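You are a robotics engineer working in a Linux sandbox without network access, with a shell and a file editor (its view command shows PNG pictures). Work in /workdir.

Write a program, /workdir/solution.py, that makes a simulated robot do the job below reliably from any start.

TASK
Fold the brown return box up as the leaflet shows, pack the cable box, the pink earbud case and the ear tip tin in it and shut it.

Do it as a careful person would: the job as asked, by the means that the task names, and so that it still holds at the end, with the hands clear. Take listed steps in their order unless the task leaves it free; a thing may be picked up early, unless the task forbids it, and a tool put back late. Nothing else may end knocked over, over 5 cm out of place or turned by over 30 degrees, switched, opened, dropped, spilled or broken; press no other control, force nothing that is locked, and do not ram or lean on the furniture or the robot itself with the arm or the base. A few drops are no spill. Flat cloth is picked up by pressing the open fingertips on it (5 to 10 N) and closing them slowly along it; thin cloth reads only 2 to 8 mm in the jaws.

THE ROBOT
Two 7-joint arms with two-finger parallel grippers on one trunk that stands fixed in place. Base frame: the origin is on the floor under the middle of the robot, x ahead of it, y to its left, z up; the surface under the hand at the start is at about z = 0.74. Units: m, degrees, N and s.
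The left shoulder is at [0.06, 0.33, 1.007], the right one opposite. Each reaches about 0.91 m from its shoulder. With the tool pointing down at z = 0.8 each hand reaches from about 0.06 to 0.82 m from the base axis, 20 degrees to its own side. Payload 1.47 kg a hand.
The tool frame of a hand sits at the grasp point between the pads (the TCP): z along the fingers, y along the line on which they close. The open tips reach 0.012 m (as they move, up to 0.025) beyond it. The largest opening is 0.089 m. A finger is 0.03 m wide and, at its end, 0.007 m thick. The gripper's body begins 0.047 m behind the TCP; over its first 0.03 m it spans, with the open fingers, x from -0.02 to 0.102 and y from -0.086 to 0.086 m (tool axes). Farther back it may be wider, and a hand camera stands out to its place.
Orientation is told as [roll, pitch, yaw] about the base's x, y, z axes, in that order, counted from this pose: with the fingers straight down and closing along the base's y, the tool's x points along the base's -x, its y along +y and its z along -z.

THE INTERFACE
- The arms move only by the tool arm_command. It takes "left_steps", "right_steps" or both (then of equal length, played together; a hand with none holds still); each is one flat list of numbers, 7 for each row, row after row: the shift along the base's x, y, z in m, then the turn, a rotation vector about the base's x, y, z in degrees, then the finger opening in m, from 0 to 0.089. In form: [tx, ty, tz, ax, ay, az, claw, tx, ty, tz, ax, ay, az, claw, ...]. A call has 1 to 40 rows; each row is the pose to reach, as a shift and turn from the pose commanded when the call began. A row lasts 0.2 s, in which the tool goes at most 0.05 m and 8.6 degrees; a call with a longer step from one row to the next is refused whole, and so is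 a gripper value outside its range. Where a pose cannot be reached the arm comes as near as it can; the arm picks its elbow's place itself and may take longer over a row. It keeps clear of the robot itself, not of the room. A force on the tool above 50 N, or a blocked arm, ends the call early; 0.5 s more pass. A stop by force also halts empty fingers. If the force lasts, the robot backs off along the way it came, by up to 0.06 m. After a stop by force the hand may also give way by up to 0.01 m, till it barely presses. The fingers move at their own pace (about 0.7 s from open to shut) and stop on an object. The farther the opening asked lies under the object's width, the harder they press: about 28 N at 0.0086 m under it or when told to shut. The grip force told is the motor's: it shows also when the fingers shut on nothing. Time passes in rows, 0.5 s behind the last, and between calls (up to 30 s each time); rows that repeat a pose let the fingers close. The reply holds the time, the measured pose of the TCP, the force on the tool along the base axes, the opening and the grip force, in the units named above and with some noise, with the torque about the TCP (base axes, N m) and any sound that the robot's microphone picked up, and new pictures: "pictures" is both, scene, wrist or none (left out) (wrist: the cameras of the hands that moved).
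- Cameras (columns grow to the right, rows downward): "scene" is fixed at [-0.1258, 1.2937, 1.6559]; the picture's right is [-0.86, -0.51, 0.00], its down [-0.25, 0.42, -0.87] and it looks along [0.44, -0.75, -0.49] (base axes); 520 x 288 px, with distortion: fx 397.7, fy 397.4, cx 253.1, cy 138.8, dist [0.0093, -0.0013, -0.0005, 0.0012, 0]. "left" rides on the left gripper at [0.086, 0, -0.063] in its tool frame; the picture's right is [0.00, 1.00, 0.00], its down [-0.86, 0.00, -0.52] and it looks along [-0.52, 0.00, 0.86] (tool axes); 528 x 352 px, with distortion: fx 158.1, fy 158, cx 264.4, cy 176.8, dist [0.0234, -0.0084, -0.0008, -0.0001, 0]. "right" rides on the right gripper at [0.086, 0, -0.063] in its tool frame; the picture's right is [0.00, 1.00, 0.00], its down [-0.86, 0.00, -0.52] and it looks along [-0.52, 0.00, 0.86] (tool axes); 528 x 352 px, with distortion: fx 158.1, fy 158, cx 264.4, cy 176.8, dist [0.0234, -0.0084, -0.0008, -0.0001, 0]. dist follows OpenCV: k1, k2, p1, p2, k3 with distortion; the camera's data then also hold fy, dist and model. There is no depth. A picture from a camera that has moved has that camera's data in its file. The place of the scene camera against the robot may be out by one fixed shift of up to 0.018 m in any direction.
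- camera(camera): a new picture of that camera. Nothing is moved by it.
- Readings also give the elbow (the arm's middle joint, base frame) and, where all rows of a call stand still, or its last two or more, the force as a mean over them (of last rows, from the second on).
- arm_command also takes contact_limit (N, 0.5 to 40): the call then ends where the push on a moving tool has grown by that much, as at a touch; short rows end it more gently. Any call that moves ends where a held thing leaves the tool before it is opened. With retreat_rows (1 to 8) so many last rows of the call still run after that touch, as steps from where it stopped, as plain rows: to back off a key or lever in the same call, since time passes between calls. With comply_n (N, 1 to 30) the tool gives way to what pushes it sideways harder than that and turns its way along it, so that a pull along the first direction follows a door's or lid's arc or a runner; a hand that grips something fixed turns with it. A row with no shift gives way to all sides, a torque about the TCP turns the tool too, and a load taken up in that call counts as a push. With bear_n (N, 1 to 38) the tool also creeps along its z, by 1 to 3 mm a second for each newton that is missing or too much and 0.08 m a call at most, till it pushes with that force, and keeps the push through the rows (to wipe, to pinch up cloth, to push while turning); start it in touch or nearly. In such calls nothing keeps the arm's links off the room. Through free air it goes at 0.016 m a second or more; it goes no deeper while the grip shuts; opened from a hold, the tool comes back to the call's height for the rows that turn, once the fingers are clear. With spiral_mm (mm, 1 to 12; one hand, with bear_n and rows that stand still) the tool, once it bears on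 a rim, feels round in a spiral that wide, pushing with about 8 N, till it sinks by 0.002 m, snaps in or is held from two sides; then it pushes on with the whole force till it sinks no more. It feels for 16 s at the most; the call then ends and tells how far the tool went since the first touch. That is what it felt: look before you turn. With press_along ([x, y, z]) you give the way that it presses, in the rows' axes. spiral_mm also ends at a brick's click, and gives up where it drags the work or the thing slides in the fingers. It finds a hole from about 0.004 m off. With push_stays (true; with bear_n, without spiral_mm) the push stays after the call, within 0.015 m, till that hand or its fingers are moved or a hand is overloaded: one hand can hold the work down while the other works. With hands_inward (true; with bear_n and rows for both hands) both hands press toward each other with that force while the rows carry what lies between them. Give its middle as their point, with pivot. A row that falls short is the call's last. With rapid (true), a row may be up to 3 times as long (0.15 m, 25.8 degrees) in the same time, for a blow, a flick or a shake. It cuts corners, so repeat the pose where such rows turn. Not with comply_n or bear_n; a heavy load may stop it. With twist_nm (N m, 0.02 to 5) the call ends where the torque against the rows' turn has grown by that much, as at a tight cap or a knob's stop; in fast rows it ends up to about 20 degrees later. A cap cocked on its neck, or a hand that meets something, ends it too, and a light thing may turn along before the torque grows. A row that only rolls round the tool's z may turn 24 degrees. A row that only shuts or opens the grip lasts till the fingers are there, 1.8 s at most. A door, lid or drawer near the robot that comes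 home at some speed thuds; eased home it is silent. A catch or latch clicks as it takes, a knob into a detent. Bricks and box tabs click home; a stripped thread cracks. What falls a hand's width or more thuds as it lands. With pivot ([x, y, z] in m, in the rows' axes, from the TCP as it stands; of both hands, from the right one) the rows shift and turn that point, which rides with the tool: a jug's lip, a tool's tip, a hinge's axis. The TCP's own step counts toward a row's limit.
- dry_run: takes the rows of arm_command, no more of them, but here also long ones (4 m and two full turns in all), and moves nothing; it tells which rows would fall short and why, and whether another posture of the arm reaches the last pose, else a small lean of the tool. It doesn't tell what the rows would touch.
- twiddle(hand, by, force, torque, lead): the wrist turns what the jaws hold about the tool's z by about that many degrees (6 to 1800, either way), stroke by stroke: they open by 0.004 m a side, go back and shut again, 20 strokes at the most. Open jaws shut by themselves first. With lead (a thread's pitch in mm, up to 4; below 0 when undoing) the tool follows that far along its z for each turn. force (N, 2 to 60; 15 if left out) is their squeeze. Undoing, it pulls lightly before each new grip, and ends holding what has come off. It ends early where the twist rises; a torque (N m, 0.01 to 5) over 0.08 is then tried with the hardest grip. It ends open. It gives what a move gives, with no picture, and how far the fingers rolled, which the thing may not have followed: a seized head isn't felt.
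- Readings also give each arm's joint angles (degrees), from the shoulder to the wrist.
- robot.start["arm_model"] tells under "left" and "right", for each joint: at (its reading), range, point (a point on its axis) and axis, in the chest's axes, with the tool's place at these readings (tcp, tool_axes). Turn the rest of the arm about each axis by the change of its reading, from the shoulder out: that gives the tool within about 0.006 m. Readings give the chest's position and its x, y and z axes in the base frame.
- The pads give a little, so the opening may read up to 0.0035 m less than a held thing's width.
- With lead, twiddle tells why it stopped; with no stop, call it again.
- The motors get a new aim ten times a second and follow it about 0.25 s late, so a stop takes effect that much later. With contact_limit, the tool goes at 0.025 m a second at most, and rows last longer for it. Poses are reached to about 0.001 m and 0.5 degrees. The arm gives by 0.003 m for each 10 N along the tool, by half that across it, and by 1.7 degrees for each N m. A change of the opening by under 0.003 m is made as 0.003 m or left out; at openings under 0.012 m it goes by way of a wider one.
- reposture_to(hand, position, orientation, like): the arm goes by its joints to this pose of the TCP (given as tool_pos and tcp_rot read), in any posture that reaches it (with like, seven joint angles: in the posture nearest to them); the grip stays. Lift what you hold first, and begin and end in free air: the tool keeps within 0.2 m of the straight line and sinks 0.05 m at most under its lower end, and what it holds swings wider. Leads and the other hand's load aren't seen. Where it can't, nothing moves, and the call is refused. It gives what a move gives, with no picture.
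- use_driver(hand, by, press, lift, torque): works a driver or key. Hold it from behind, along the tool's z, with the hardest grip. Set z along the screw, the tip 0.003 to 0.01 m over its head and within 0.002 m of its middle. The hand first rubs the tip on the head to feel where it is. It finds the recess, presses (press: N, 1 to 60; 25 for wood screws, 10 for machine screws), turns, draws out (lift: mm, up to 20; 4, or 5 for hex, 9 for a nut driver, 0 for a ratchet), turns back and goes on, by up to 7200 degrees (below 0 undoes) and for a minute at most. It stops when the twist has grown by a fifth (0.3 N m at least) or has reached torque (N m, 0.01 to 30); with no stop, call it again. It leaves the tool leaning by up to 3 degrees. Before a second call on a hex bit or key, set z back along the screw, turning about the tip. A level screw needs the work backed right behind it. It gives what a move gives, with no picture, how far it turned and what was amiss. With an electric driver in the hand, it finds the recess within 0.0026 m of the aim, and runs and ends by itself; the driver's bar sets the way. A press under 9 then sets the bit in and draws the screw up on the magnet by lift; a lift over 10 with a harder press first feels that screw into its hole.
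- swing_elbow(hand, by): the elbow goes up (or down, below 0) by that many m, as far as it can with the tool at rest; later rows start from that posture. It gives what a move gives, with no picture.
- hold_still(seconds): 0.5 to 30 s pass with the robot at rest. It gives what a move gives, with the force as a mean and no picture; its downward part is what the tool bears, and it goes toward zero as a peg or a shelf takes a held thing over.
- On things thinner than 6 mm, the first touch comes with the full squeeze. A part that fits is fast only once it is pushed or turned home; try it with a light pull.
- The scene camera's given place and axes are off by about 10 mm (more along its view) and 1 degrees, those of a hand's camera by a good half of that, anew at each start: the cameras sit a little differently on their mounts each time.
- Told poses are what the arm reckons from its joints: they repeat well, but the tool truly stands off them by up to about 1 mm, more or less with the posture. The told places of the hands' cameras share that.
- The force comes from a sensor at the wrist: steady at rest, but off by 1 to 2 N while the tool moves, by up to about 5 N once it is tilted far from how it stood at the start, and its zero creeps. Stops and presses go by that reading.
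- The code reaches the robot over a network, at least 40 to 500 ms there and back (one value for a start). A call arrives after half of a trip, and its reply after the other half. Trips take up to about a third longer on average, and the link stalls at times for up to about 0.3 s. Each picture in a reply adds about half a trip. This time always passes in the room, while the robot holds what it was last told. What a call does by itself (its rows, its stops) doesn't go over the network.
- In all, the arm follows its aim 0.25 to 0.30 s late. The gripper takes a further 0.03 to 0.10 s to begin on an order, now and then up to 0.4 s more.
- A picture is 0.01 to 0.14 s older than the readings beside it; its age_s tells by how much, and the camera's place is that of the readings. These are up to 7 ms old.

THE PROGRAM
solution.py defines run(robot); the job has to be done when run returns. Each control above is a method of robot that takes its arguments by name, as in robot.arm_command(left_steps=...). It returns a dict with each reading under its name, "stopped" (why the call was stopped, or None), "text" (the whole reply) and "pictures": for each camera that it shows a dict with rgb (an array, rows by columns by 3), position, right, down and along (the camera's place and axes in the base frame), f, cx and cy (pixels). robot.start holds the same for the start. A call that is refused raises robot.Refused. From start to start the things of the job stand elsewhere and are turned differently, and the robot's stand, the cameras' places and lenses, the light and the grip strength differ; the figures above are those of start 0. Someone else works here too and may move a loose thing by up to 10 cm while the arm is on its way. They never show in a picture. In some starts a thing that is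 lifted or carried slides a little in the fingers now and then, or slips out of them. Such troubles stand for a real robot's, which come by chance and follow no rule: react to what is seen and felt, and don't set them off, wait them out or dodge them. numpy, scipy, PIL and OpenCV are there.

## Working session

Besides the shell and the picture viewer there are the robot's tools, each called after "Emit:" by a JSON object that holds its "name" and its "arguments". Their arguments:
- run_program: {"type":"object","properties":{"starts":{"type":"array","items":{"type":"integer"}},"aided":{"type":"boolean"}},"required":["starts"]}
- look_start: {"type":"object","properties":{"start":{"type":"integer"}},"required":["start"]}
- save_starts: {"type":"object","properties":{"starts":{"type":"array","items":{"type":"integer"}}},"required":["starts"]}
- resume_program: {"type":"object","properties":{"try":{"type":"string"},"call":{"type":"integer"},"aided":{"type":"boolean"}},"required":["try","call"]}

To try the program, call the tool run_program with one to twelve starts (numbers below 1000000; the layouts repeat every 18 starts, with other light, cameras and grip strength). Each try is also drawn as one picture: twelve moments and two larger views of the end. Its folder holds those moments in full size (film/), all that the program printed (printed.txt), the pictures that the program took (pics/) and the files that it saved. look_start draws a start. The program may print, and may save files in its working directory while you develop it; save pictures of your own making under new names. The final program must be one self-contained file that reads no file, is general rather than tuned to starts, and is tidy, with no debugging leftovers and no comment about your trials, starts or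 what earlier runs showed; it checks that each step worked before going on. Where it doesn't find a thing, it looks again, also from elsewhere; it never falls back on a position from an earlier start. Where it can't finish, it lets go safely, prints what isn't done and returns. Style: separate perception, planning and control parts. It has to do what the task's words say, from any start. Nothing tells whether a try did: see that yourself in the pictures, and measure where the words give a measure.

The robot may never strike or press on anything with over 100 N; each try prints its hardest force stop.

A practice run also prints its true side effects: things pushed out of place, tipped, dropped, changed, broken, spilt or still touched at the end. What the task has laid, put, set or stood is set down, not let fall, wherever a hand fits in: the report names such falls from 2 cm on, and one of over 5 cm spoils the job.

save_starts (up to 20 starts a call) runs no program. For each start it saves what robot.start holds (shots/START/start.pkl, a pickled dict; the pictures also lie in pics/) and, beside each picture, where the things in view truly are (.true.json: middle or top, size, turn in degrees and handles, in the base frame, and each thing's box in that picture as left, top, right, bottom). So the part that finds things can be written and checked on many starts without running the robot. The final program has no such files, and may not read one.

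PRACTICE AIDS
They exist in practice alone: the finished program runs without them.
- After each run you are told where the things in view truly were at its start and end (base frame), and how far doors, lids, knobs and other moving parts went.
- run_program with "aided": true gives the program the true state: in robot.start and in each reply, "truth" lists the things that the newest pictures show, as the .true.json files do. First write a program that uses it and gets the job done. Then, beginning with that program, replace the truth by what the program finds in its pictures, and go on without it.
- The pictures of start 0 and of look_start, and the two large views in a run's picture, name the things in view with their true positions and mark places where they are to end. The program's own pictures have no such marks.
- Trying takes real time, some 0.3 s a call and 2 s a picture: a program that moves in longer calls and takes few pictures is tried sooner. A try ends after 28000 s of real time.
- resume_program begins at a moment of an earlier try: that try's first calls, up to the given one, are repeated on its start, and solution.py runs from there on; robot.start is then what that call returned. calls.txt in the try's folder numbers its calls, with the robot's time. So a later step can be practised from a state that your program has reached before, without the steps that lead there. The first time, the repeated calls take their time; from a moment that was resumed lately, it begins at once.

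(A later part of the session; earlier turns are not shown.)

```bash
cd /workdir && sed -n 260,540p src/e_job.py && cat src/z_debug.py && cat build.py
```

```text
        self.box = self.box.folded({panel: top / 2})

    def raise_side(self, side):
        lookout, panel = hover(60, 160 * SIGN[side], 180), f"{side} side"
        self.free = keep_free(self.box, self.site, sides_done=False)
        if side == "left" and choose_side_place(self.box, self.site) is not self.box:
            self.carry_box(choose_side_place(self.box, self.site))
        self.prepare(side, lookout, side_holder(OTHER[side], self.box), panel_doubt(panel))
        self.fold_panel(side, panel, SIDES[side], 165, 12, dwell=7, spread=True)
        self.inspect(side, lookout, *side_doubts(side))
        self.expect(panel, 60)

    def carry_box(self, goal):
        """Take the blank by its right side and lay it down elsewhere."""
        lookout = hover(60, -130, 180)
        self.clear_things()
        self.release()
        self.go_home("left")
        self.inspect("right", lookout, *side_doubts("right"))
        if self.box.offset(goal) < 20:
            return
        if self.in_the_way():
            raise Trouble("a thing has been put in the way")
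        lean = np.clip(90 - self.box.fold("right side"), 4, 25)
        self.fly("right", side_grip(lean, 44) + 70 * Z)
        self.go("right", [side_grip(lean, 44)], pace=20)
        self.arms.squeeze("right", 0)
        if not self.arms.grips("right", CARD, 2):
            raise Trouble("the jaws missed the side")
        lifted = side_grip(25, 0) + 30 * Z
        self.go("right", [lifted], pace=10, turn=4, carrying=True)
        self.arms.move({"right": [place.pose(lifted) for place in box_way(self.box, goal)]},
                       pace=18, turn=6, rest=0, carrying=True)
        self.box = replace(goal, folds=self.box.folds)
        self.go("right", [side_grip(6, 0) + 12 * Z], pace=10, turn=4, rest=0, carrying=True)
        rise = self.arms.set_down("right", self.box.pose(side_grip(0, 0)), depth=3)
        self.go("right", [side_grip(0, 0) + rise * Z, side_grip(0, 36) + rise * Z], rest=2)
        self.box = self.box.folded({"right side": 86})
        self.inspect("right", lookout, *side_doubts("right"))
        if self.box.offset(goal) > 20:
            raise Trouble("the blank slid in the jaws")

    def lay_crosswise(self):
        self.free = keep_free(self.box, self.site, sides_done=True)
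        self.carry_box(self.site)
        self.free = keep_free(self.box, self.box, sides_done=True)

    def fold_ears(self, end):
        hand, way = ("left", -1) if end == "front" else ("right", 1)
        lookout = hover(130 * way, 20, -90)
        doubts = [ear_doubt(side, end) for side in HANDS] + UPRIGHT_DOUBTS
        self.prepare(hand, lookout, end_holder(OTHER[hand]), *doubts)
        for side in HANDS:
            if self.box.fold(f"{side} {end} ear") < 65:
                sweep, back = ear_sweep(side, way)
                self.fly(hand, sweep[0])
                self.go(hand, sweep, pace=10, rest=0)
                self.arms.wait(3.5)
                self.go(hand, back, pace=15, rest=0)
        self.inspect(hand, lookout, *doubts)
        for side in HANDS:
            self.expect(f"{side} {end} ear", 65)

    def raise_front_wall(self):
        lookout = hover(-130, 20, -90)
        self.prepare("left", lookout, end_holder("right"), WALL_DOUBT[1:])
        for side in HANDS:
            nudge = side_nudge(side)
            self.fly("left", nudge[0])
            self.go("left", nudge, pace=12, rest=2)
            self.go("left", nudge[::-1], pace=20, rest=0)
            self.box = self.box.folded({f"{side} side": 88})
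        hook, lift, away = front_wall_lift(self.curl_edge("left", INNER_WALL, top=45))
        if not self.go("left", hook, pace=4, rest=0, contact_limit=8.0):
            raise Trouble("the finger did not get under the inner wall")
        self.go("left", lift, pace=6, rest=2)
        self.go("left", away, pace=10, rest=0)
        self.box = self.box.folded(walls(44, 5, 11))
        self.inspect("left", lookout, WALL_DOUBT[1:])
        self.expect("front wall", 25)

    def lock_inner_wall(self):
        if self.holding is None:
            self.prepare("left", hover(-130, 20, -90), end_holder("right"), WALL_DOUBT)
        clicks = self.arms.clicks
        approach, roll = inner_wall_roll()
        self.fly("left", approach[0])
        self.go("left", approach, pace=20, rest=0)
        self.go("left", roll, pace=6)
        if not any(self.pinch_walls() for _ in range(3)):
            raise Trouble("the inner wall does not close on the ears")
        self.go("left", [wall_pinch(0, 9), hover(-58, 0, -90, 14, 30)], rest=2)
        self.go("left", [hover(-58, 0, -90, 70, 30), hover(-58, 0, -90, 70, 0)], pace=20, rest=2)
        for v, depth in ((0, 5), (50, 7), (-50, 7)):
            if self.arms.clicks < clicks + 2:
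                self.go("left", [hover(-58, v, -90, 62, 0), hover(-58, v, -90, 57, 0)], rest=0)
                self.go("left", [hover(-58, v, -90, 53 - depth, 0)], pace=2)
                self.go("left", [hover(-58, v, -90, 62, 0)], rest=0)
        self.box = self.box.folded(LATCHED)
        self.go_home("left")
        self.holding = None
        self.inspect("right", hover(20, 20, -90), WALL_DOUBT)
        self.expect("inner wall", 80)
        self.box = self.box.folded(LATCHED)

    def pinch_walls(self):
        """Squeeze the inner wall home, drawing it up so that its tabs ride over the floor."""
        self.go("left", [wall_pinch(*row) for row in ((31, 12), (31, 5), (24, 5), (18, 6), (10, 8))], pace=3)
        for height in (9, 11, 13, 15):
            self.go("left", [wall_pinch(0, height)], rest=2)
            if 7 < self.arms.pose("left").opening < 10.8:
                return True
        return False

    def grip_front_wall(self, height):
        tipped = self.box.fold("tipped")
        astride = wall_grip(height, tipped, 40)
        self.fly("right", astride - 65 * astride.axes[:, 2])
        if not self.go("right", [astride], pace=20, contact_limit=10.0):
            raise Trouble("a finger met the front wall")
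        self.arms.squeeze("right", 0)
        if not self.arms.grips("right", 9.5, 3):
            raise Trouble("the jaws missed the front wall")

    def swing_tray(self, height, start, end):
        path = [wall_grip(height, angle, 0) for angle in np.linspace(start, end, int(abs(end - start) / 10) + 2)]
        self.go("right", path, pace=15, turn=6, carrying=True)

    def let_tray_go(self, height, tipped):
        self.arms.squeeze("right", 34)
        astride = wall_grip(height, tipped, 34)
        self.go("right", [astride - 60 * astride.axes[:, 2]], pace=20, rest=0)

    def tip_tray(self):
        """Crease the back wall by tipping the tray over it, and leave the lid lying flat."""
        lookout = hover(20, 20, -90)
        self.clear_things()
        self.inspect("right", lookout, TRAY_DOUBT)
        self.grip_front_wall(18)
        self.swing_tray(18, self.box.fold("tipped"), 91)
        self.arms.wait(2.0)
        self.swing_tray(18, 91, 38)
        self.let_tray_go(18, 38)
        self.box = self.box.folded(tray(38, 0))
        self.inspect("right", hover(60, 20, -90, 170), TRAY_DOUBT)
        self.expect("tipped", 25)
        self.box = self.box.folded({"back wall": 0})

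    def fold_wing(self, side):
        lookout, panel = hover(260, 110 * SIGN[side], 180), f"{side} wing"
        self.prepare("right", lookout, LID_HOLDER, panel_doubt(panel))
        self.fold_panel("right", panel, WINGS[side], 165, 12, dwell=2.5)
        self.inspect("right", lookout, panel_doubt(panel))
        self.expect(panel, 65)

    def fold_flap(self):
        lookout = hover(310, 20, -90)
        self.prepare("right", lookout, LID_HOLDER, panel_doubt("flap"))
        self.fold_panel("right", "flap", FLAP, 104, 30, dwell=1.5)
        self.inspect("right", lookout, panel_doubt("flap"))
        self.expect("flap", 32)

    def lower_tray(self):
        """Set the tray back on its floor, which lifts the back wall and the lid."""
        lookout = hover(20, 20, -90, 180)
        self.go_home("right")
        self.release()
        self.free = None
        self.inspect("right", lookout, TRAY_DOUBT)
        if self.box.fold("tipped") > 10:
            self.grip_front_wall(26)
            self.swing_tray(26, self.box.fold("tipped"), 0)
            self.let_tray_go(26, 0)
            self.box = self.box.folded(tray(0, 35))
            self.inspect("right", lookout, TRAY_DOUBT)
        self.expect("back wall", 15)
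        self.box = self.box.folded({"tipped": 0})

    # ---- handling the things

    def obstacles(self, name):
        return Obstacles(self.desk, self.box, [thing for thing in self.things.values() if thing.name != name])

    def pick(self, name, span):
        """Look at a thing from close by and grip it.  Gives the hand and its pose."""
        for _ in range(4):
            thing = self.things[name]
            hand = nearer_hand(thing.foot)
            yaw = choose_grip_yaw(hand, thing, span, self.obstacles(name))
            self.go_home(OTHER[hand])
            self.arms.travel(hand, grip_on(thing.foot, yaw, span, WIDE) + 80 * Z, self.travel_height())
            found = find_thing([self.arms.look(hand)], thing, thing.foot)
            if found is None:
                raise Trouble(f"the {name} is not where it was")
            self.things[name] = found
            turn = 0 if thing.round else wrap(found.yaw - thing.yaw, period=180)
            if np.linalg.norm(found.foot - thing.foot) < 15 and abs(turn) < 20:
                break
        else:
            raise Trouble(f"the {name} does not stay where it is")
        grip = grip_on(found.foot, yaw + turn, span, min(span + 22, WIDE))
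        self.arms.move({hand: [grip + 50 * Z, grip + 22 * Z]}, pace=25)
        if not self.arms.move({hand: [grip]}, pace=5, contact_limit=5.0):
            raise Trouble(f"a finger met the {name}")
        self.arms.squeeze(hand, span - 9)
        if not self.arms.grips(hand, span, 4.5):
            raise Trouble(f"the jaws missed the {name}")
        return hand, grip.opened(span - 9)

    def put(self, hand, way, pose, span):
        """Carry a thing along a way and set it down; gives how far above the pose it stood."""
        self.arms.move({hand: way}, pace=25, carrying=True)
        if not self.arms.grips(hand, span, 4.5):
            raise Trouble("it slipped out of the jaws")
        rise = self.arms.set_down(hand, pose)
        self.arms.squeeze(hand, span + 7)
        self.arms.move({hand: [self.arms.aim[hand] + 50 * Z]}, pace=15, rest=0)
        return rise

    def park(self, name):
        """Move a thing to where it is out of the way."""
        hand, grip = self.pick(name, self.things[name].width)
        thing = self.things[name]
        others = [other for other in self.things.values() if other is not thing]
        spot = choose_parking(thing, others, self.desk, self.free)
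        there = grip + (spot - thing.foot)
        self.put(hand, [grip + CARRY_HEIGHT * Z, there + CARRY_HEIGHT * Z], there, thing.width)
        self.things[name] = thing.at(*spot[:2], thing.yaw)

    def pack(self, name):
        span = packing_span(self.things[name])
        hand, grip = self.pick(name, span)
        way, slot = way_into_tray(hand, self.things[name], grip, self.box, self.obstacles(name))
        rise = self.put(hand, way, slot, span)
        self.things[name] = self.things[name].at(*slot.p[:2], self.box.yaw)
        self.inspect(hand, hover(0, 20, -90, 180), doubt("back wall", (25, 33, 41, 50)))
        if rise > 8:
            raise Trouble("it does not lie flat in the tray")

    # ---- shutting

    def shut_lid(self):
        """The right hand swings the lid over; the left one steadies the tray, then tucks the flap in."""
        self.go_home("right")
        self.inspect("left", hover(-60, 20, -90, 180), doubt("back wall", (25, 33, 41, 50)))
        start = min(self.box.fold("back wall"), 60)
        seat = front_pusher(-63, 53, x=-3)
        steady = seat - give("left", self.box, seat.p) @ [-2, 0, 14]
        self.fly("left", seat + [-20, 0, 50])
        self.fly("right", under_lid(start) + [28, 0, 95])
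        self.go_both([seat + 4 * Z], [under_lid(start) + 20 * X], pace=25)
        self.go_both([steady], [], pace=5, rest=2)
        rising = [under_lid(angle) for angle in np.linspace(start, 85, 6)]
        self.go_both([], rising + [on_lid(88).opened(70)] + [on_lid(gape) for gape in (80, 70, 62, 55)], pace=12)
        self.go_both([seat, front_pusher(-63, 53, 38, -14), front_pusher(-63, 46, 42)], [], pace=4)
        self.go_both([], [on_lid(gape) for gape in (48, 42, 35, 28, 25)], pace=4)
        self.go_both([front_pusher(-70, 47, 42), front_pusher(-105, 60, 40), front_pusher(-108, 100)], [], pace=15)
        self.go_both([on_flap(25, 35, 45)] + [on_flap(25, fold) for fold in (45, 60, 75, 90, 100, 107)], [], pace=5)
        self.go_both([front_pusher(-48, 65)], [on_lid(17)], pace=3)
        self.go_both([front_pusher(-75, 68), front_pusher(-120, 110)], [], pace=12, rest=0)
        self.go_both([], [on_lid(10, 28), on_lid(4, 22), on_lid(1, 18)], pace=4, rest=2)
        lifted = on_lid(0, 18).opened(86)
        self.go("right", [lifted + 4 * Z, lifted + [20, 0, 90]], pace=10, rest=0)
        ajar = self.box.folds
        self.box = self.box.folded(SHUT)
        self.go_home("right")
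        self.inspect("left", hover(0, 60, -90), [{"back wall": 90, "lid": lid} for lid in (90, 75, 60, 45)] + [
            {"back wall": back, "lid": lid} for back, lid in ((ajar["back wall"], 0), (52, 14), (70, 40))])
        self.expect("lid", 82)


def run(robot):
    job = Job(robot)
    steps = job.steps()
    for index, (name, step) in enumerate(steps):
        if not job.attempt(name, step):
            print("Not done:", "; ".join(name for name, _ in steps[index:]))
            break
    if not job.attempt("take the hands away", job.withdraw, tries=1):
        print("Not done: take the hands away")


# ---------------- debugging wrapper (not part of the final program) ----------------
import builtins, inspect, pickle, os, time, traceback
def print(*a):
    with open('out.txt','a') as f: builtins.print(*a,file=f)
SHORT={'left side':'LS','right side':'RS','left front ear':'LF','right front ear':'RF','left back ear':'LB','right back ear':'RB','front wall':'FW','wall top':'WT','inner wall':'IW','back wall':'BW','lid':'LID','left wing':'LW','right wing':'RW','flap':'FL','tipped':'TIP'}
TN={'left wing':'left lid wing','right wing':'right lid wing','flap':'lid flap'}
TT={'earbud case':'pink earbud case','ear tip tin':'ear tip tin','cable box':'cable box'}
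def fm(x): return '('+','.join(str(int(round(a))) for a in x)+')'
class Spy:
    def __init__(s,robot,n0=0): s.r=robot; s.n=n0; s.truth={}; s.seen={}; s.Refused=robot.Refused; s.start=robot.start; s.note(robot.start); s.pics=False; s.t=0
    def note(s,r):
        T=r.get('truth')
        if T: s.truth.update({t['name']:t for t in (T['things'] if isinstance(T,dict) else T)})
        s.t=r.get('time_s',getattr(s,'t',0))
    def __getattr__(s,k):
        def f(**kw):
            if k=='arm_command' and s.pics: kw['pictures']='wrist'
            r=getattr(s.r,k)(**kw); s.n+=1; s.note(r); return r
        return f
    def angles(s):
        now={v:s.truth['brown return box '+TN.get(k,k)]['now'] for k,v in SHORT.items() if 'brown return box '+TN.get(k,k) in s.truth}
        new={v:a for v,a in now.items() if abs(a-s.seen.get(v,0))>1.4}; s.seen.update(new)
        return ' '.join(f'{v}={a:.0f}' for v,a in new.items())
    def err(s,box):
        b=s.truth.get('brown return box')
        if not b: return ''
        f=box.faces()['floor'].mean((0,1)); e=(f-(np.array(b['centre'])*1000-DESK))@box.axes
        return f" err{fm([e[0],e[1],wrap(box.yaw-b['yaw']-90)])}"
def run(robot):
    import glob
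    st=None; FIRST=0
    if robot.start['time_s']>1:
        def dist(f):
            s=pickle.load(open(f,'rb')); return round(sum(np.linalg.norm(s['aim'][h][0]-(np.array(robot.start[h+'_tool_pos'])*1000-DESK)) for h in HANDS)/3+abs(s.get('t',robot.start['time_s']+1)-robot.start['time_s'])),-os.path.getmtime(f)
        f=min(glob.glob('/workdir/runs/*/state_[0-9][0-9].pkl'),key=dist); st=pickle.load(open(f,'rb')); FIRST=int(f[-6:-4]); print('resumed',f[14:],dist(f)[0])
    spy=Spy(robot,st['call'] if st else 0); job=Job(spy); J={'step':''}
    if st:
        job.box=Box(*st['box']); job.site=Box(*st['site']); job.free=st['free']; job.holding=st['holding']
        job.desk=DeskMap.__new__(DeskMap); job.desk.__dict__.update(st['desk']); job.things={k:Thing(*v) for k,v in st['things'].items()}
        job.arms.mounts.update(st['mounts']); job.arms.aim={h:Pose(*v) for h,v in st['aim'].items()}; job.arms.adrift=st['adrift']
    def state():
        t=lambda o:tuple(getattr(o,k) for k in o.__dataclass_fields__)
        return dict(box=t(job.box),site=t(job.site),free=job.free,holding=job.holding,desk=job.desk.__dict__,things={k:t(v) for k,v in job.things.items()},mounts=job.arms.mounts,aim={h:t(v) for h,v in job.arms.aim.items()},adrift=job.arms.adrift,call=spy.n,t=spy.t)
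    L0=Job.__init__.__code__.co_firstlineno-41
    def who():
        for f in inspect.stack(0)[2:]:
            if f.function not in ('go','go_both','move','_send','send','squeeze','fly','go_home','<genexpr>'): return f'{f.function}:{f.lineno-L0}' if f.lineno>L0 else f.function
    send0=Arms._send
    def send(self,rows,options):
        w=who()
        if any(k in w for k in FINE) and len(rows)>3 and 'bear_n' not in options:
            for k in range(0,len(rows),3):
                stopped=send1(self,rows[k:k+3],options,w,True)
                if stopped: break
            return stopped
        return send1(self,rows,options,w)
    def send1(self,rows,options,w,fine=False):
        spy.pics=any(k in J['step'] for k in PICS) and not w.startswith('travel')
        stopped=send0(self,rows,options); o=''; B=job.box.axes if job.box else np.eye(3)
        for h,g in rows[-1].items():
            p=self.pose(h); e=(p.p-g.p)@B; F=self.force(h)@B; x=''
            if fine: x+=f' at{fm(job.box.local(p.p+p.axes[:,2]*finger_reach(p.opening)))}'
            if abs(e).max()>1.9: x+=f' e{fm(e)}'
            if abs(F).max()>3.4: x+=f' F{fm(F)}'
            if abs(p.opening-g.opening)>1.9: x+=f' w{p.opening:.1f}'
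            j=self.reply[h+'_joint angles']
            if abs(j[4])>90 or abs(j[5])<12 or abs(j[6])>165: x+=f' J{fm(j)}'
            if x: o+=' '+h[0].upper()+x
        ex=[l[:150] for l in self.reply['text'].split('\n') if re.search('heard|out of reach|stopped in',l) and 'as much as was asked' not in l]
        a=spy.angles() if spy.pics else ''
        if not ex and not a and (w.startswith('set_down') or w.startswith('feel_desk') or w.startswith('carry_box') and 'F(' not in o and 'e(' not in o): return stopped
        if o or ex or a or stopped: print(f'  #{spy.n} {w}{o}', a, *ex, 'touch' if stopped and not ex else '')
        return stopped
    Arms._send=send
    look0=Arms.view; views=[]
    def view(self,hand,picture):
        v=look0(self,hand,picture); pickle.dump(dict(pic={**picture,'rgb':np.asarray(picture['rgb'])},hand=hand,balls=v.balls,mounts=self.mounts,box=job.box and (job.box.x,job.box.y,job.box.yaw,job.box.folds),truth=spy.truth,step=J['step']),open(f'view_{spy.n:03d}_{hand}.pkl','wb')); return v
    Arms.view=view
    loc0=locate_box
    def loc(view,box,doubts):
        b,q=loc0(view,box,doubts); L=sorted({n for c in doubts for n in c[0]})
        print(f'  #{spy.n} see {view.hand[0].upper()} q{q:.2f} mv{box.offset(b):.1f}{spy.err(b)}',' '.join(f'{SHORT[n].lower()}={b.fold(n):.0f}' for n in L),'|',spy.angles()); return b,q
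    globals()['locate_box']=loc
    find0=find_thing
    def find(views,thing,near=None,within=150.0):
        f=find0(views,thing,near,within); t=spy.truth.get(TT[thing.name]); w=inspect.stack()[1].function
        if w!='note_things' or (f and np.linalg.norm(f.foot-thing.foot)>12):
            print(f'  #{spy.n} {w} {thing.name}',f and fm([f.x,f.y,f.yaw]),('err'+fm([f.x-t['centre'][0]*1000,f.y-t['centre'][1]*1000,wrap(f.yaw-t['yaw'],0,180)*(not f.round)])) if f and t else '')
        return f
    globals()['find_thing']=find
    for nm in ('feel_desk','set_down'):
        def mk(f0,nm=nm):
            def f(self,*a,**k): r=f0(self,*a,**k); print(f'  #{spy.n} {nm} {r:.1f}'); return r
            return f
        setattr(Arms,nm,mk(getattr(Arms,nm)))
    steps=job.steps(); c0=time.process_time()
    try:
        for i,(name,step) in enumerate(steps):
            if i<FIRST: continue
            if i>LAST: break
            J['step']=name; print(f'[{i}] {name} call {spy.n} t={spy.t:.0f} cpu={time.process_time()-c0:.0f}', job.box and fm([job.box.x,job.box.y,job.box.yaw]))
            if job.box: pickle.dump(state(),open(f'state_{i:02d}.pkl','wb'))
            if not job.attempt(name,step,TRIES): print('FAILED',name); break
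        else: job.withdraw(); print(f'DONE t={spy.t:.0f}'); spy.camera(camera='scene'); print(spy.angles())
        if job.box: pickle.dump(state(),open(f'state_end.pkl','wb'))
    except Exception: print(traceback.format_exc())
"build.py final | build.py [last=99 tries=4 pics=a,b fine=who]   (a resumed run finds its state file by itself)"
import sys
src=''.join(open(f'/workdir/src/{n}.py').read() for n in ('a_geometry','b_perception','c_planning','d_control','e_job'))
if sys.argv[1:]!=['final']:
    o=dict(a.split('=') for a in sys.argv[1:]); L=lambda k:[p for p in o.get(k,'').split(',') if p]
    src+=open('/workdir/src/z_debug.py').read()+f"\nLAST={o.get('last',99)}; TRIES={o.get('tries',4)}; PICS={L('pics')}; FINE={L('fine')}\n"
open('/workdir/solution.py','w').write(src); compile(src,'solution.py','exec')
```

```bash
cd /workdir && cat src/b_perception.py
```

```text
# ======================================================================================
# Perception: pictures of the hand cameras in, places of the box and the things out
# ======================================================================================

class Grid:
    """Square cells over a level rectangle; rows run along x and columns along y."""

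    def __init__(self, low, high, cell):
        self.low, self.cell = np.array(low, float), cell
        xs, ys = (np.arange(a, b, cell) for a, b in zip(low, high))
        self.points = np.stack([*np.meshgrid(xs, ys, indexing="ij"), np.zeros((len(xs), len(ys)))], -1)
        self.shape = self.points.shape[:2]

    def index(self, points):
        return (np.asarray(points)[..., :2] - self.low) / self.cell

    def read(self, values, points):
        cells = np.clip(np.round(self.index(points)).astype(int), 0, np.array(self.shape) - 1)
        return values[cells[..., 0], cells[..., 1]]

    def cover(self, outlines):
        return fill(self.shape, [self.index(points)[:, ::-1] for points in outlines])

    def distance(self, mask):
        return cv2.distanceTransform((~mask).astype(np.uint8), cv2.DIST_L2, 5) * self.cell


DESK_GRID = Grid((60, -800), (1000, 640), 4.0)


def fill(shape, outlines):
    """Mask of the convex hulls of some sets of (column, row) points."""
    mask = np.zeros(shape, np.uint8)
    for points in outlines:
        hull = cv2.convexHull(np.round(np.clip(points, -4000, 4000) * 16).astype(np.int32))
        cv2.fillConvexPoly(mask, hull, 1, shift=4)
    return mask > 0


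def grow(mask, radius):
    """The mask widened by so many cells, or narrowed for a radius below zero."""
    if radius < 0:
        return ~grow(~mask, -radius)
    return cv2.distanceTransform((~mask).astype(np.uint8), cv2.DIST_L2, 5) <= radius


def sample(image, pixels, mode=cv2.INTER_LINEAR):
    pixels = np.asarray(pixels, np.float32)
    return cv2.remap(image, pixels[..., 0], pixels[..., 1], mode)


class View:
    """One picture, freed of distortion and scaled in colour so that the dark mat reads 1."""

    def __init__(self, picture, hand, robot_balls, mounts):
        self.hand, self.balls, self.mounts = hand, robot_balls, mounts
        self.focal = np.array([picture["f"], picture.get("fy", picture["f"])])
        self.middle = np.array([picture["cx"], picture["cy"]])
        self.told_origin = np.array(picture["position"]) * 1000 - DESK
        told_axes = np.array([picture[axis] for axis in ("right", "down", "along")]).T
        self.told_axes = Rotation.from_matrix(told_axes).as_matrix()
        lens = np.array([[self.focal[0], 0, self.middle[0]], [0, self.focal[1], self.middle[1]], [0, 0, 1]])
        dist = np.array(picture.get("dist", np.zeros(5)), float)
        rgb = np.asarray(picture["rgb"], np.float32)
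        self.shape = rgb.shape[:2]
        self.inside = cv2.undistort(np.ones(self.shape, np.float32), lens, dist) > 0.99
        self.inside[:2] = self.inside[-2:] = self.inside[:, :2] = self.inside[:, -2:] = False
        self.pixels = np.stack(np.meshgrid(np.arange(self.shape[1]), np.arange(self.shape[0])), -1)
        self.mask_robot()
        rgb = cv2.undistort(rgb, lens, dist) + 1
        self.image = rgb / self._mat_colour(rgb)
        self._classify()

    def _mat_colour(self, rgb):
        spot = self.on_level(self.pixels, 0)
        soft = cv2.blur(rgb, (5, 5))
        grey = (np.ptp(np.log(soft), axis=-1) < 0.35) & (soft[..., 1] > 20) & (soft[..., 1] < 130)
        near = (abs(spot[..., 0] - 550) < 220) & (abs(spot[..., 1]) < 450)
        chosen = grey & near & self.clear
        return np.median(soft[chosen if chosen.sum() > 500 else self.inside], axis=0)

    def _classify(self):
        soft = cv2.GaussianBlur(self.image, (0, 0), 0.9)
        red, green, blue = np.moveaxis(np.log(soft), -1, 0)
        warm, yellow = red - green, green - blue
        self.light = soft.mean(-1)
        self.grey = np.maximum(abs(warm), abs(yellow)) < 0.16
        self.mat = self.grey & (self.light > 0.6) & (self.light < 1.6)
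        self.card = (yellow > 0.2) & (yellow < 1.0) & (warm > 0.1) & (warm > 0.34 * yellow) & (warm < 0.55)
        slope = np.hypot(*np.gradient(np.log(self.light)))
        self.edges = (np.minimum(cv2.dilate(slope, np.ones((3, 3))) / 0.06, 1) - 0.4) * ~grow(self.mat, 3)
        self.colours = {TIN.name: (yellow > 0.9) & (warm < 0.25 * yellow) & (self.light > 0.8),
                        EARBUD_CASE.name: (warm > 0.2) & (yellow < 0.12) & (yellow > -0.5 * warm - 0.12)
                        & (self.light > 1.2)}

    def mask_robot(self):
        """Mark the pixels in which no hand or arm can stand in the way."""
        origin, _ = self.placement()
        rays = self.rays(self.pixels[::2, ::2])
        rays /= np.linalg.norm(rays, axis=-1, keepdims=True)
        margin = 3.0 if self.mounts[self.hand].any() else 8.0
        offsets = self.balls[:, :3] - origin
        reach = np.sqrt(np.maximum((offsets ** 2).sum(1) - (self.balls[:, 3] + margin) ** 2, 0))
        hidden = (rays @ offsets.T > reach).any(-1).astype(np.uint8)
        self.clear = self.inside & (cv2.resize(hidden, self.shape[::-1], interpolation=cv2.INTER_NEAREST) == 0)

    def placement(self, mount=None):
        """The camera's true place and axes, given how it sits on its mount."""
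        mount = self.mounts[self.hand] if mount is None else mount
        turn = Rotation.from_rotvec(mount[3:], degrees=True).as_matrix()
        return self.told_origin + self.told_axes @ mount[:3], self.told_axes @ turn

    def project(self, points, mount=None):
        origin, axes = self.placement(mount)
        local = (points - origin) @ axes
        return local[..., :2] / np.maximum(local[..., 2:], 1.0) * self.focal + self.middle

    def rays(self, pixels):
        flat = (pixels - self.middle) / self.focal
        return np.concatenate([flat, np.ones_like(flat[..., :1])], -1) @ self.placement()[1].T

    def on_level(self, pixels, height):
        origin, rays = self.placement()[0], self.rays(pixels)
        return origin + rays * (height - origin[2]) / np.minimum(rays[..., 2:], -1e-3)

    def shadow(self, points):
        """Where the camera sees these points against the desk."""
        origin = self.placement()[0]
        return origin + (points - origin) * origin[2] / np.maximum(origin[2] - points[..., 2:], 1.0)

    def from_above(self, layer, grid, height=0.0):
        return sample(np.asarray(layer, np.float32), self.project(grid.points + height * Z))

    def weight(self, grid, height=0.0):
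        """How well each cell is seen: 1 straight under the camera, 0 where it is hidden."""
        offset = grid.points + height * Z - self.placement()[0]
        steepness = offset[..., 2] ** 2 / (offset ** 2).sum(-1)
        return steepness * (self.from_above(self.clear, grid, height) > 0.99)

    def silhouette(self, box):
        return fill(self.shape, [self.project(f.reshape(-1, 3)) for f in box.faces().values()])

    def edge_along(self, corners):
        """Along a polygon: the pixels that lie on an edge within the card, less those that do not."""
        line = np.zeros(self.shape, np.uint8)
        cv2.polylines(line, [np.clip(corners, -4000, 4000).round().astype(np.int32)], True, 1)
        return self.edges[(line > 0) & self.clear].sum()


class Outline:
    """Points on the rim of a modelled box, each matched to an edge in one picture."""

    def __init__(self, view, box, span):
        self.view = view
        faces = box.faces()
        corners = np.vstack([face.reshape(-1, 3) for face in faces.values()])
        self.first, self.second, self.share, self.normals = self._rim(faces)
        start = view.project(self.points(corners))
        steps = np.arange(-span - 3, span + 3.01, 0.5)
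        line = start[:, None] + steps[:, None] * self.normals[:, None]
        body = view.silhouette(box).astype(np.uint8)
        usable = (sample(view.clear.astype(np.uint8), line, cv2.INTER_NEAREST) > 0).all(1)
        usable &= ~(sample(body, line[:, steps >= 1.5], cv2.INTER_NEAREST) > 0)[:, :8].any(1)
        self.expected = int(usable.sum())

        colour = sample(view.image, line)
        card = sample(view.card.astype(np.float32), line)
        change = np.linalg.norm(colour[:, 4:-8] - colour[:, 8:-4], axis=-1)
        drop = change * (card[:, :-12] > 0.5) * (card[:, 12:] < 0.5)
        best = drop.argmax(1)
        rows = np.arange(len(best))
        near = np.clip(best[:, None] + np.arange(-2, 3), 0, drop.shape[1] - 1)
        mass = change[rows[:, None], near] + 1e-6
        found = (steps[6:-6][near] * mass).sum(1) / mass.sum(1)
        keep = usable & (drop[rows, best] > 0.2)
        self.targets = (start + found[:, None] * self.normals)[keep]
        self.first, self.second, self.share, self.normals = (
            part[keep] for part in (self.first, self.second, self.share, self.normals))

    def _rim(self, faces):
        """Along each edge of each panel, the face that sticks out farther in the picture."""
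        parts, base = [], 0
        for face in faces.values():
            count = face.shape[1]
            pixels = self.view.project(face)
            for a in range(count):
                b = (a + 1) % count
                along = (pixels[:, b] - pixels[:, a]).mean(0)
                number = int(min(np.linalg.norm(along) / 3, np.linalg.norm(face[0, b] - face[0, a]) / 4))
                if number < 2:
                    continue
                normal = unit([along[1], -along[0]])
                outward = (pixels[:, [a, b]].mean(1) - pixels.mean((0, 1))) @ normal
                sign = np.sign(outward.sum())
                start = base + count * int(np.argmax(outward * sign))
                parts += [(start + a, start + b, (k + 1) / (number + 1), *(normal * sign)) for k in range(number)]
            base += 2 * count
        parts = np.array(parts or [(0, 0, 0, 1, 0)])
        return parts[:, 0].astype(int), parts[:, 1].astype(int), parts[:, 2:3], parts[:, 3:]

    def points(self, corners):
        return corners[self.first] * (1 - self.share) + corners[self.second] * self.share

    def errors(self, corners, mount=None):
        return ((self.view.project(self.points(corners), mount) - self.targets) * self.normals).sum(1)


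def fit_box(views, box, loose=(), calibrate=False, spans=(8, 4, 2.5)):
    """Fit the box's place and the folds named in `loose` to the edges in some pictures.

    With `calibrate` the cameras' mounts are fitted along with it.
    Gives the box and the share of its rim that was found where it belongs."""
    mounts = views[0].mounts
    hands = sorted({view.hand for view in views}) if calibrate else []
    spread = np.array([100, 100, 30] + [8] * len(loose) + [6, 6, 6, 0.7, 0.7, 0.7] * len(hands))

    def unpack(values):
        trial = Box(*values[:3], {**box.folds, **dict(zip(loose, values[3:]))})
        return trial, dict(zip(hands, values[3 + len(loose):].reshape(-1, 6)))

    def errors(values, outlines):
        trial, trial_mounts = unpack(values)
        corners = np.vstack([face.reshape(-1, 3) for face in trial.faces().values()])
        return np.concatenate([o.errors(corners, trial_mounts.get(o.view.hand)) for o in outlines])

    known = [box.x, box.y, box.yaw] + [box.fold(name) for name in loose]
    prior = np.r_[known, np.zeros(6 * len(hands))]
    values = np.concatenate([known] + [mounts[hand] for hand in hands])
    for span in spans:
        outlines = [Outline(view, unpack(values)[0], span) for view in views]
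        values = least_squares(lambda v: np.r_[errors(v, outlines), 1.5 * (v - prior) / spread], values,
                               loss="cauchy", f_scale=span / 4, x_scale=spread, max_nfev=15).x
        mounts.update(unpack(values)[1])
    expected = max(sum(outline.expected for outline in outlines), 60)
    return unpack(values)[0], (abs(errors(values, outlines)) < 1.3).sum() / expected


def search_box(views, box, turns):
    """The place on the desk, at one of some turns, where the box's shape best covers card."""
    evidence = sum(view.weight(DESK_GRID) * (2 * view.from_above(view.card, DESK_GRID) - 1) for view in views)
    evidence = cv2.copyMakeBorder(evidence.astype(np.float32), 90, 90, 90, 90, cv2.BORDER_CONSTANT)
    patch = Grid((-360, -360), (361, 361), DESK_GRID.cell)
    best_score, best = -np.inf, box
    for turn in turns:
        trial = box.moved(0, 0, turn)
        shape = patch.cover([views[-1].shadow(f.reshape(-1, 3)) - trial.origin for f in trial.faces().values()])
        template = 1.4 * shape - 0.4 * grow(shape, 6)
        scores = cv2.matchTemplate(evidence, template.astype(np.float32), cv2.TM_CCORR)
        if scores.max() > best_score:
            x, y, _ = DESK_GRID.points[np.unravel_index(scores.argmax(), scores.shape)]
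            best_score, best = scores.max(), replace(trial, x=x, y=y)
    return best


def likeliest(view, box, choices):
    """The box with that one of some sets of folds whose shape and edges fit the picture best."""
    def cost(trial):
        faces = trial.faces()
        rims = [view.project(faces[name].mean(0)) for name in choices[0] if name in faces]
        change = max(abs(trial.fold(name) - box.fold(name)) for name in choices[0])
        return ((view.silhouette(trial) != view.card) & view.clear).sum() - 4 * sum(map(view.edge_along, rims)) + change / 3

    return min((box.folded(folds) for folds in choices), key=cost)


def locate_box(view, box, doubts):
    """Follow the box from its last known state.  Each doubt lists folds that may be the case."""
    loose = sorted({name for choices in doubts for name in choices[0]})

    def settle(trial):
        for spans in ((9, 5), (4, 2.5)):
            for choices in doubts:
                trial = likeliest(view, trial, choices)
            trial, quality = fit_box([view], trial, loose, spans=spans)
        return trial, quality

    best = settle(box)
    if best[1] < 0.7:
        best = max(best, settle(search_box([view], box, np.arange(-60, 61, 5))), key=lambda fit: fit[1])
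    return best


def _blobs(mask):
    count, labels = cv2.connectedComponents(mask.astype(np.uint8))
    sizes = np.bincount(labels.ravel())
    return [labels == k for k in range(1, count) if sizes[k] >= 25]


def _sight_coloured(view, thing):
    """Fit the thing's outline to each patch of its colour; gives (misfit, thing) pairs."""
    around = np.arange(0, 360, 10)
    ways = np.array([cos(around), sin(around)])
    sightings = []
    for blob in _blobs(grow(grow(view.colours[thing.name], 2), -2) & view.clear):
        pixels = view.pixels[blob]
        spots = view.on_level(pixels, thing.height / 2)
        if not 0.7 < np.ptp(spots[:, :2] @ ways, axis=0).max() / thing.length < 1.7:
            continue
        whole = ~view.clear[tuple(np.clip(pixels[(pixels @ ways).argmax(0)] + np.round(2 * ways.T).astype(int),
                                          0, np.array(view.shape[::-1]) - 1).T[::-1])]
        if whole.sum() > 8:
            continue
        seen = (pixels @ ways).max(0)

        def errors(values):
            outline = (view.project(thing.at(*values[:3]).hull()) @ ways).max(0)
            return np.r_[(outline + values[3] - seen)[~whole], 0.5 * values[3]]

        fit = min((least_squares(errors, [*spots[:, :2].mean(0), yaw, 0.0], loss="soft_l1", diff_step=1e-3)
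                   for yaw in (20.0, 80.0, 140.0)), key=lambda result: result.cost)
        scale = np.linalg.norm(spots.mean(0) - view.placement()[0]) / view.focal[0]
        solid = blob.sum() / max(fill(view.shape, [pixels]).sum(), 1)
        misfit = (np.sqrt(np.mean(fit.fun ** 2)) + 0.3 * abs(fit.x[3])) * scale
        if misfit < 3.5 and solid > 0.55:
            sightings.append((misfit, thing.at(*fit.x[:3])))
    return sightings


def _sight_lettered(view, thing):
    """The cable box is as dark as the mat; it is told by the block of white print on its top."""
    x, y, height = view.placement()[0]
    reach = min(1.5 * height, 480)
    grid = Grid((x - reach, y - reach), (x + reach, y + reach), 1.5)
    light = view.from_above(view.light, grid, thing.height)
    grey = view.from_above(view.grey, grid, thing.height) > 0.5
    clear = view.weight(grid, thing.height) > 0
    ground = cv2.medianBlur(np.clip(light * 60, 0, 255).astype(np.uint8), 27) / 60
    excess = np.where(grey & clear & (ground < 1.7), light - ground, 0)
    count, labels, stats, _ = cv2.connectedComponentsWithStats(grow(grow(excess > 0.33, 3), -3).astype(np.uint8))
    sightings = []
    for k in np.flatnonzero((stats[:, 4] > 150) & (stats[:, 4] < 700)):
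        cells = labels == k
        spots = grid.points[cells][:, :2]
        ink = np.maximum(excess[cells], 0)
        middle = np.average(spots, axis=0, weights=ink)
        variances, axes = np.linalg.eigh(np.cov(spots.T, aweights=ink))
        across, along = np.sqrt(12 * variances)
        found = thing.at(*middle, np.degrees(np.arctan2(axes[1, 1], axes[0, 1])))
        ring = grow(cells, 6) & ~grow(cells, 3)
        dark = (grey & clear & (light < 1.7))[ring].mean()
        misfit = abs(along - 44) / 4 + abs(across - 19) / 3 + 10 * (1 - dark)
        if misfit < 3.5:
            sightings.append((misfit, found))
    return sightings


def find_thing(views, thing, near=None, within=150.0):
    """The best supported sighting of a thing in some pictures, or None."""
    sight = _sight_lettered if thing.name == CABLE_BOX.name else _sight_coloured
    sightings = []
    for view in views:
        for misfit, found in sight(view, thing):
            distance = np.linalg.norm(found.foot - view.placement()[0])
            if distance < 650 and (near is None or np.linalg.norm(found.foot - near) < within):
                sightings.append((found, 300 / distance / (1 + misfit)))

    def support(sighting):
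        found, worth = sighting
        return worth + sum(w for other, w in sightings if np.linalg.norm(other.foot - found.foot) < 15)

    return max(sightings, key=support)[0] if sightings else None


class DeskMap:
    """Which cells of the desk are bare, and which hold something that must be left alone."""

    def __init__(self, views, box, things):
        grid = DESK_GRID
        xs = grid.points[..., 0]
        outlines = [f.reshape(-1, 3) for f in box.faces().values()] + [t.hull() for t in things]
        seen, mat, white = np.full((3, *grid.shape), 1e-6)
        for view in views:
            ours = grow(grid.cover([view.shadow(points) for points in outlines]), 5)
            weight = view.weight(grid) ** 2 * ~ours
            seen += weight
            mat += weight * view.from_above(view.mat, grid)
            white += weight * view.from_above(view.grey & (view.light >= 1.6), grid)
        visible = seen > 0.01
        covered = ~visible & grow(grid.cover(outlines), 10)
        mat, white = visible & (mat > 0.6 * seen), visible & (white > 0.6 * seen)
        self.front = self._front_edge(mat | white | covered, visible, box)
        band = (xs > self.front + 20) & (xs < self.front + 320)
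        light_table = white & ((white & band).sum(0) > (mat & band).sum(0)) & (xs < self.front + 440)
        clutter = cv2.blur((~(mat | covered | light_table)).astype(np.float32), (3, 3)) > 0.3
        self.to_clutter = grid.distance(clutter & (xs > self.front + 16))
        self.to_unsafe = grid.distance(clutter | (xs <= self.front))

    @staticmethod
    def _front_edge(level, seen, box):
        """The x at which the share of desk-like cells rises most, coming from the robot."""
        xs, ys = DESK_GRID.points[:, 0, 0], DESK_GRID.points[0, :, 1]
        rise = np.zeros(len(xs))
        columns = abs(ys - box.y) < 480
        for row in range(4, len(xs) - 4):
            both = seen[row - 3] & seen[row + 3] & columns
            rise[row] = level[row + 3, both].sum() - level[row - 3, both].sum()
        rise = np.convolve(rise * (xs < box.x - 30), np.ones(5), "same")
        return xs[rise.argmax()]

    def room(self, points):
        """How far some points lie from the nearest thing on the desk that is not ours."""
        return DESK_GRID.read(self.to_clutter, points)
```

```bash
cd /workdir && cat dev/flow.py && cat dev/th.py && cat last.sh && ls dev runs | head -120
```

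```text
"flow check with a perfect robot and stubbed vision: hand-hand gaps, reach, time"
import sys,pickle,glob,json,inspect,collections; sys.path.insert(0,'/workdir/dev')
exec(''.join(open(f'/workdir/src/{n}.py').read() for n in ('a_geometry','b_perception','c_planning','d_control','e_job')))
import mock
class R(mock.Robot):
    def camera(s,camera): s.t+=.3; return {'pictures':{camera:None}}
Arms.view=lambda s,h,p:None
Arms.grips=lambda s,*a:True
Arms.wait=lambda s,t:None
Arms.feel_desk=lambda s,h,p:(s.move({h:[p]}),0.5)[1]
Arms.set_down=lambda s,h,p,depth=8:(s.move({h:[p]}),0.0)[1]
find_thing=lambda v,t,*a:t
def locate_box(v,b,d):
    if J.step.startswith('fold the') and 'ears' in J.step and J.swept>=2: b=b.folded({list(c[0])[0]:90 for c in d})
    return b,1
es0=ear_sweep
def ear_sweep(*a): J.swept+=1; return es0(*a)
Job.pinch_walls=lambda s:True
ce=Job.curl_edge
def curl(s,h,c,top=40):
    s.arms.force=lambda hand:s.box.axes@c.way*9+30*Z; return ce(s,h,c,top)
Job.curl_edge=curl
send0=Arms._send; W=collections.defaultdict(lambda:[999,0,999,999,None,None,None,None])
def send(s,rows,o):
    w=J.step
    for row in rows:
        P={**s.aim,**row}; a,b=(hand_balls(P[h]) for h in HANDS)
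        g=(np.linalg.norm(a[:,None,:3]-b[:,:3],axis=-1)-a[:,None,3]-b[:,3]).min(); x=W[w]
        if g<x[0]: x[0]=g; x[4]=K
        for h in row:
            d=stretch(h,row[h])
            if d>x[1]: x[1]=d; x[5]=(K,h[0])
            if d<x[2]: x[2]=d; x[6]=(K,h[0])
            if wrist(row[h])[0]<x[3]: x[3]=wrist(row[h])[0]; x[7]=K
    return send0(s,rows,o)
Arms._send=send
for K in (map(int,sys.argv[1:]) if sys.argv[1:] else range(18)):
    r=R(K); r.r.update({h+'_grasp_force':0 for h in HANDS}); J=Job(r); J.arms.force=lambda h:30*Z; T={t['name']:t for t in r.r['truth']}; b=T['brown return box']
    J.box=Box(b['centre'][0]*1000,b['centre'][1]*1000,b['yaw']+90)
    try: J.things={t.name:t.at(T[n]['centre'][0]*1000,T[n]['centre'][1]*1000,T[n]['yaw']) for t,n in zip(THINGS,('pink earbud case','ear tip tin','cable box'))}
    except KeyError: print(K,'no truth'); continue
    D=DeskMap.__new__(DeskMap); D.front={0:348,1:348,16:340,5:296,8:300,9:300,3:252,6:248,7:248}.get(K,220); P=DESK_GRID.points
    cl=(P[...,0]>D.front+480)|(P[...,1]>350)|(P[...,1]<-520); D.to_clutter=DESK_GRID.distance(cl); D.to_unsafe=DESK_GRID.distance(cl|(P[...,0]<D.front)); J.desk=D
    J.site=choose_site(D); J.free=keep_free(J.box,J.site,False); J.step='x'
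    for h in HANDS: J.arms.unwind(h,hover(480,200*SIGN[h],90*SIGN[h],270))
    for n,f in J.steps()[1:]:
        J.step=n; J.swept=0; f()
    J.withdraw(); print(K,r.n,round(r.t),end='; ')
print()
for k,x in W.items(): print(f'{k:24s} gap {x[0]:.0f} {x[4]}  max {x[1]:.0f} {x[5]}  min {x[2]:.0f} {x[6]} x {x[3]:.0f} {x[7]}')
import sys; exec(open('/workdir/dev/tv.py').read().split("if __name__")[0])
D=pickle.load(open('/workdir/runs/047_start0/hand.pkl','rb')); M=pickle.load(open('/workdir/runs/046_start0/state_02.pkl','rb'))['mounts']; ims=[]; S=2.4
for k in (0,2,3,4):
    p,A,w,pic=D[k]; v=View(pic,'right',np.array([[0,0,-999,1.]]),M); ax=1 if k<4 else 0
    a=np.arange(-110,125,1/S); h=np.arange(-5,265,1/S); tip=finger_reach(w)
    P=p+a[:,None,None]*A[:,ax]+(tip-h)[None,:,None]*A[:,2]
    im=np.clip(sample(v.image,v.project(P))**.7*95,0,255).astype(np.uint8)[...,::-1].copy()
    for t in range(0,261,20): cv2.line(im,(int((t+5)*S),0),(int((t+5)*S),12),(0,255,0),1); cv2.putText(im,str(t),(int((t+5)*S)-8,24),0,.35,(0,255,0),1)
    for t in range(-100,121,20):
        cv2.putText(im,str(t),(0,int((t+110)*S)+4),0,.35,(0,255,0),1)
        for s in range(0,261,20): cv2.circle(im,(int((s+5)*S),int((t+110)*S)),1,(0,255,0),-1)
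    for b in hand_balls(Pose(np.zeros(3),np.eye(3),w)):
        cv2.circle(im,(int((tip-b[2]+5)*S),int((b[ax]+110)*S)),int(b[3]*S),(0,0,255),1)
    cv2.putText(im,f'w={w:.0f}',(560,550),0,.6,(255,255,0),1); ims.append(im)
cv2.imwrite('/workdir/v/f.png',np.vstack([np.hstack(ims[:2]),np.hstack(ims[2:])]))
# last.sh [run] [grep pattern]: the logs of a run
n=${1:-$(ls /workdir/runs | tail -1 | cut -c1-3)}
for d in /workdir/runs/${n}_*; do echo "== $(basename $d)"; cat $(find $d -name out.txt) | grep -a -E "${2:-.}" | cut -c1-200; done; date +%T
dev:
__pycache__
flow.py
geo0.py
kin.py
lay.py
lib.py
mock.py
outline_fit.py
poses.json
reach.py
show.py
sim.py
st_ears.pkl
st_front.pkl
st_fup.pkl
st_sides.pkl
steps.py
t1.py
t2.py
th.py
tp.py
tq.py
tv.py
vis.py

runs:
002_start8
003_start8
004_start6
005_start6
006_start6
007_start6
008_start6
009_start6
010_start6
011_start6
012_start6
013_start6
014_start12
015_start12
016_start12
017_start12
018_start12
019_start12
020_start12
021_start12
022_start12
023_start12
024_start12
025_start12
026_start12
027_start12
028_start12
029_start12
030_start12
031_start12
032_start12
033_start12
034_start12
035_start12
036_start12
037_start12
038_start12
039_start12
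040_start108
040_start109
040_start110
040_start111
040_start112
040_start113
040_start114
040_start115
040_start116
041_start0
041_start11
041_start12
041_start4
042_start11
043_start11
044_start0
044_start12
045_start0
045_start11
046_start0
046_start11
046_start12
046_start4
047_start0
```

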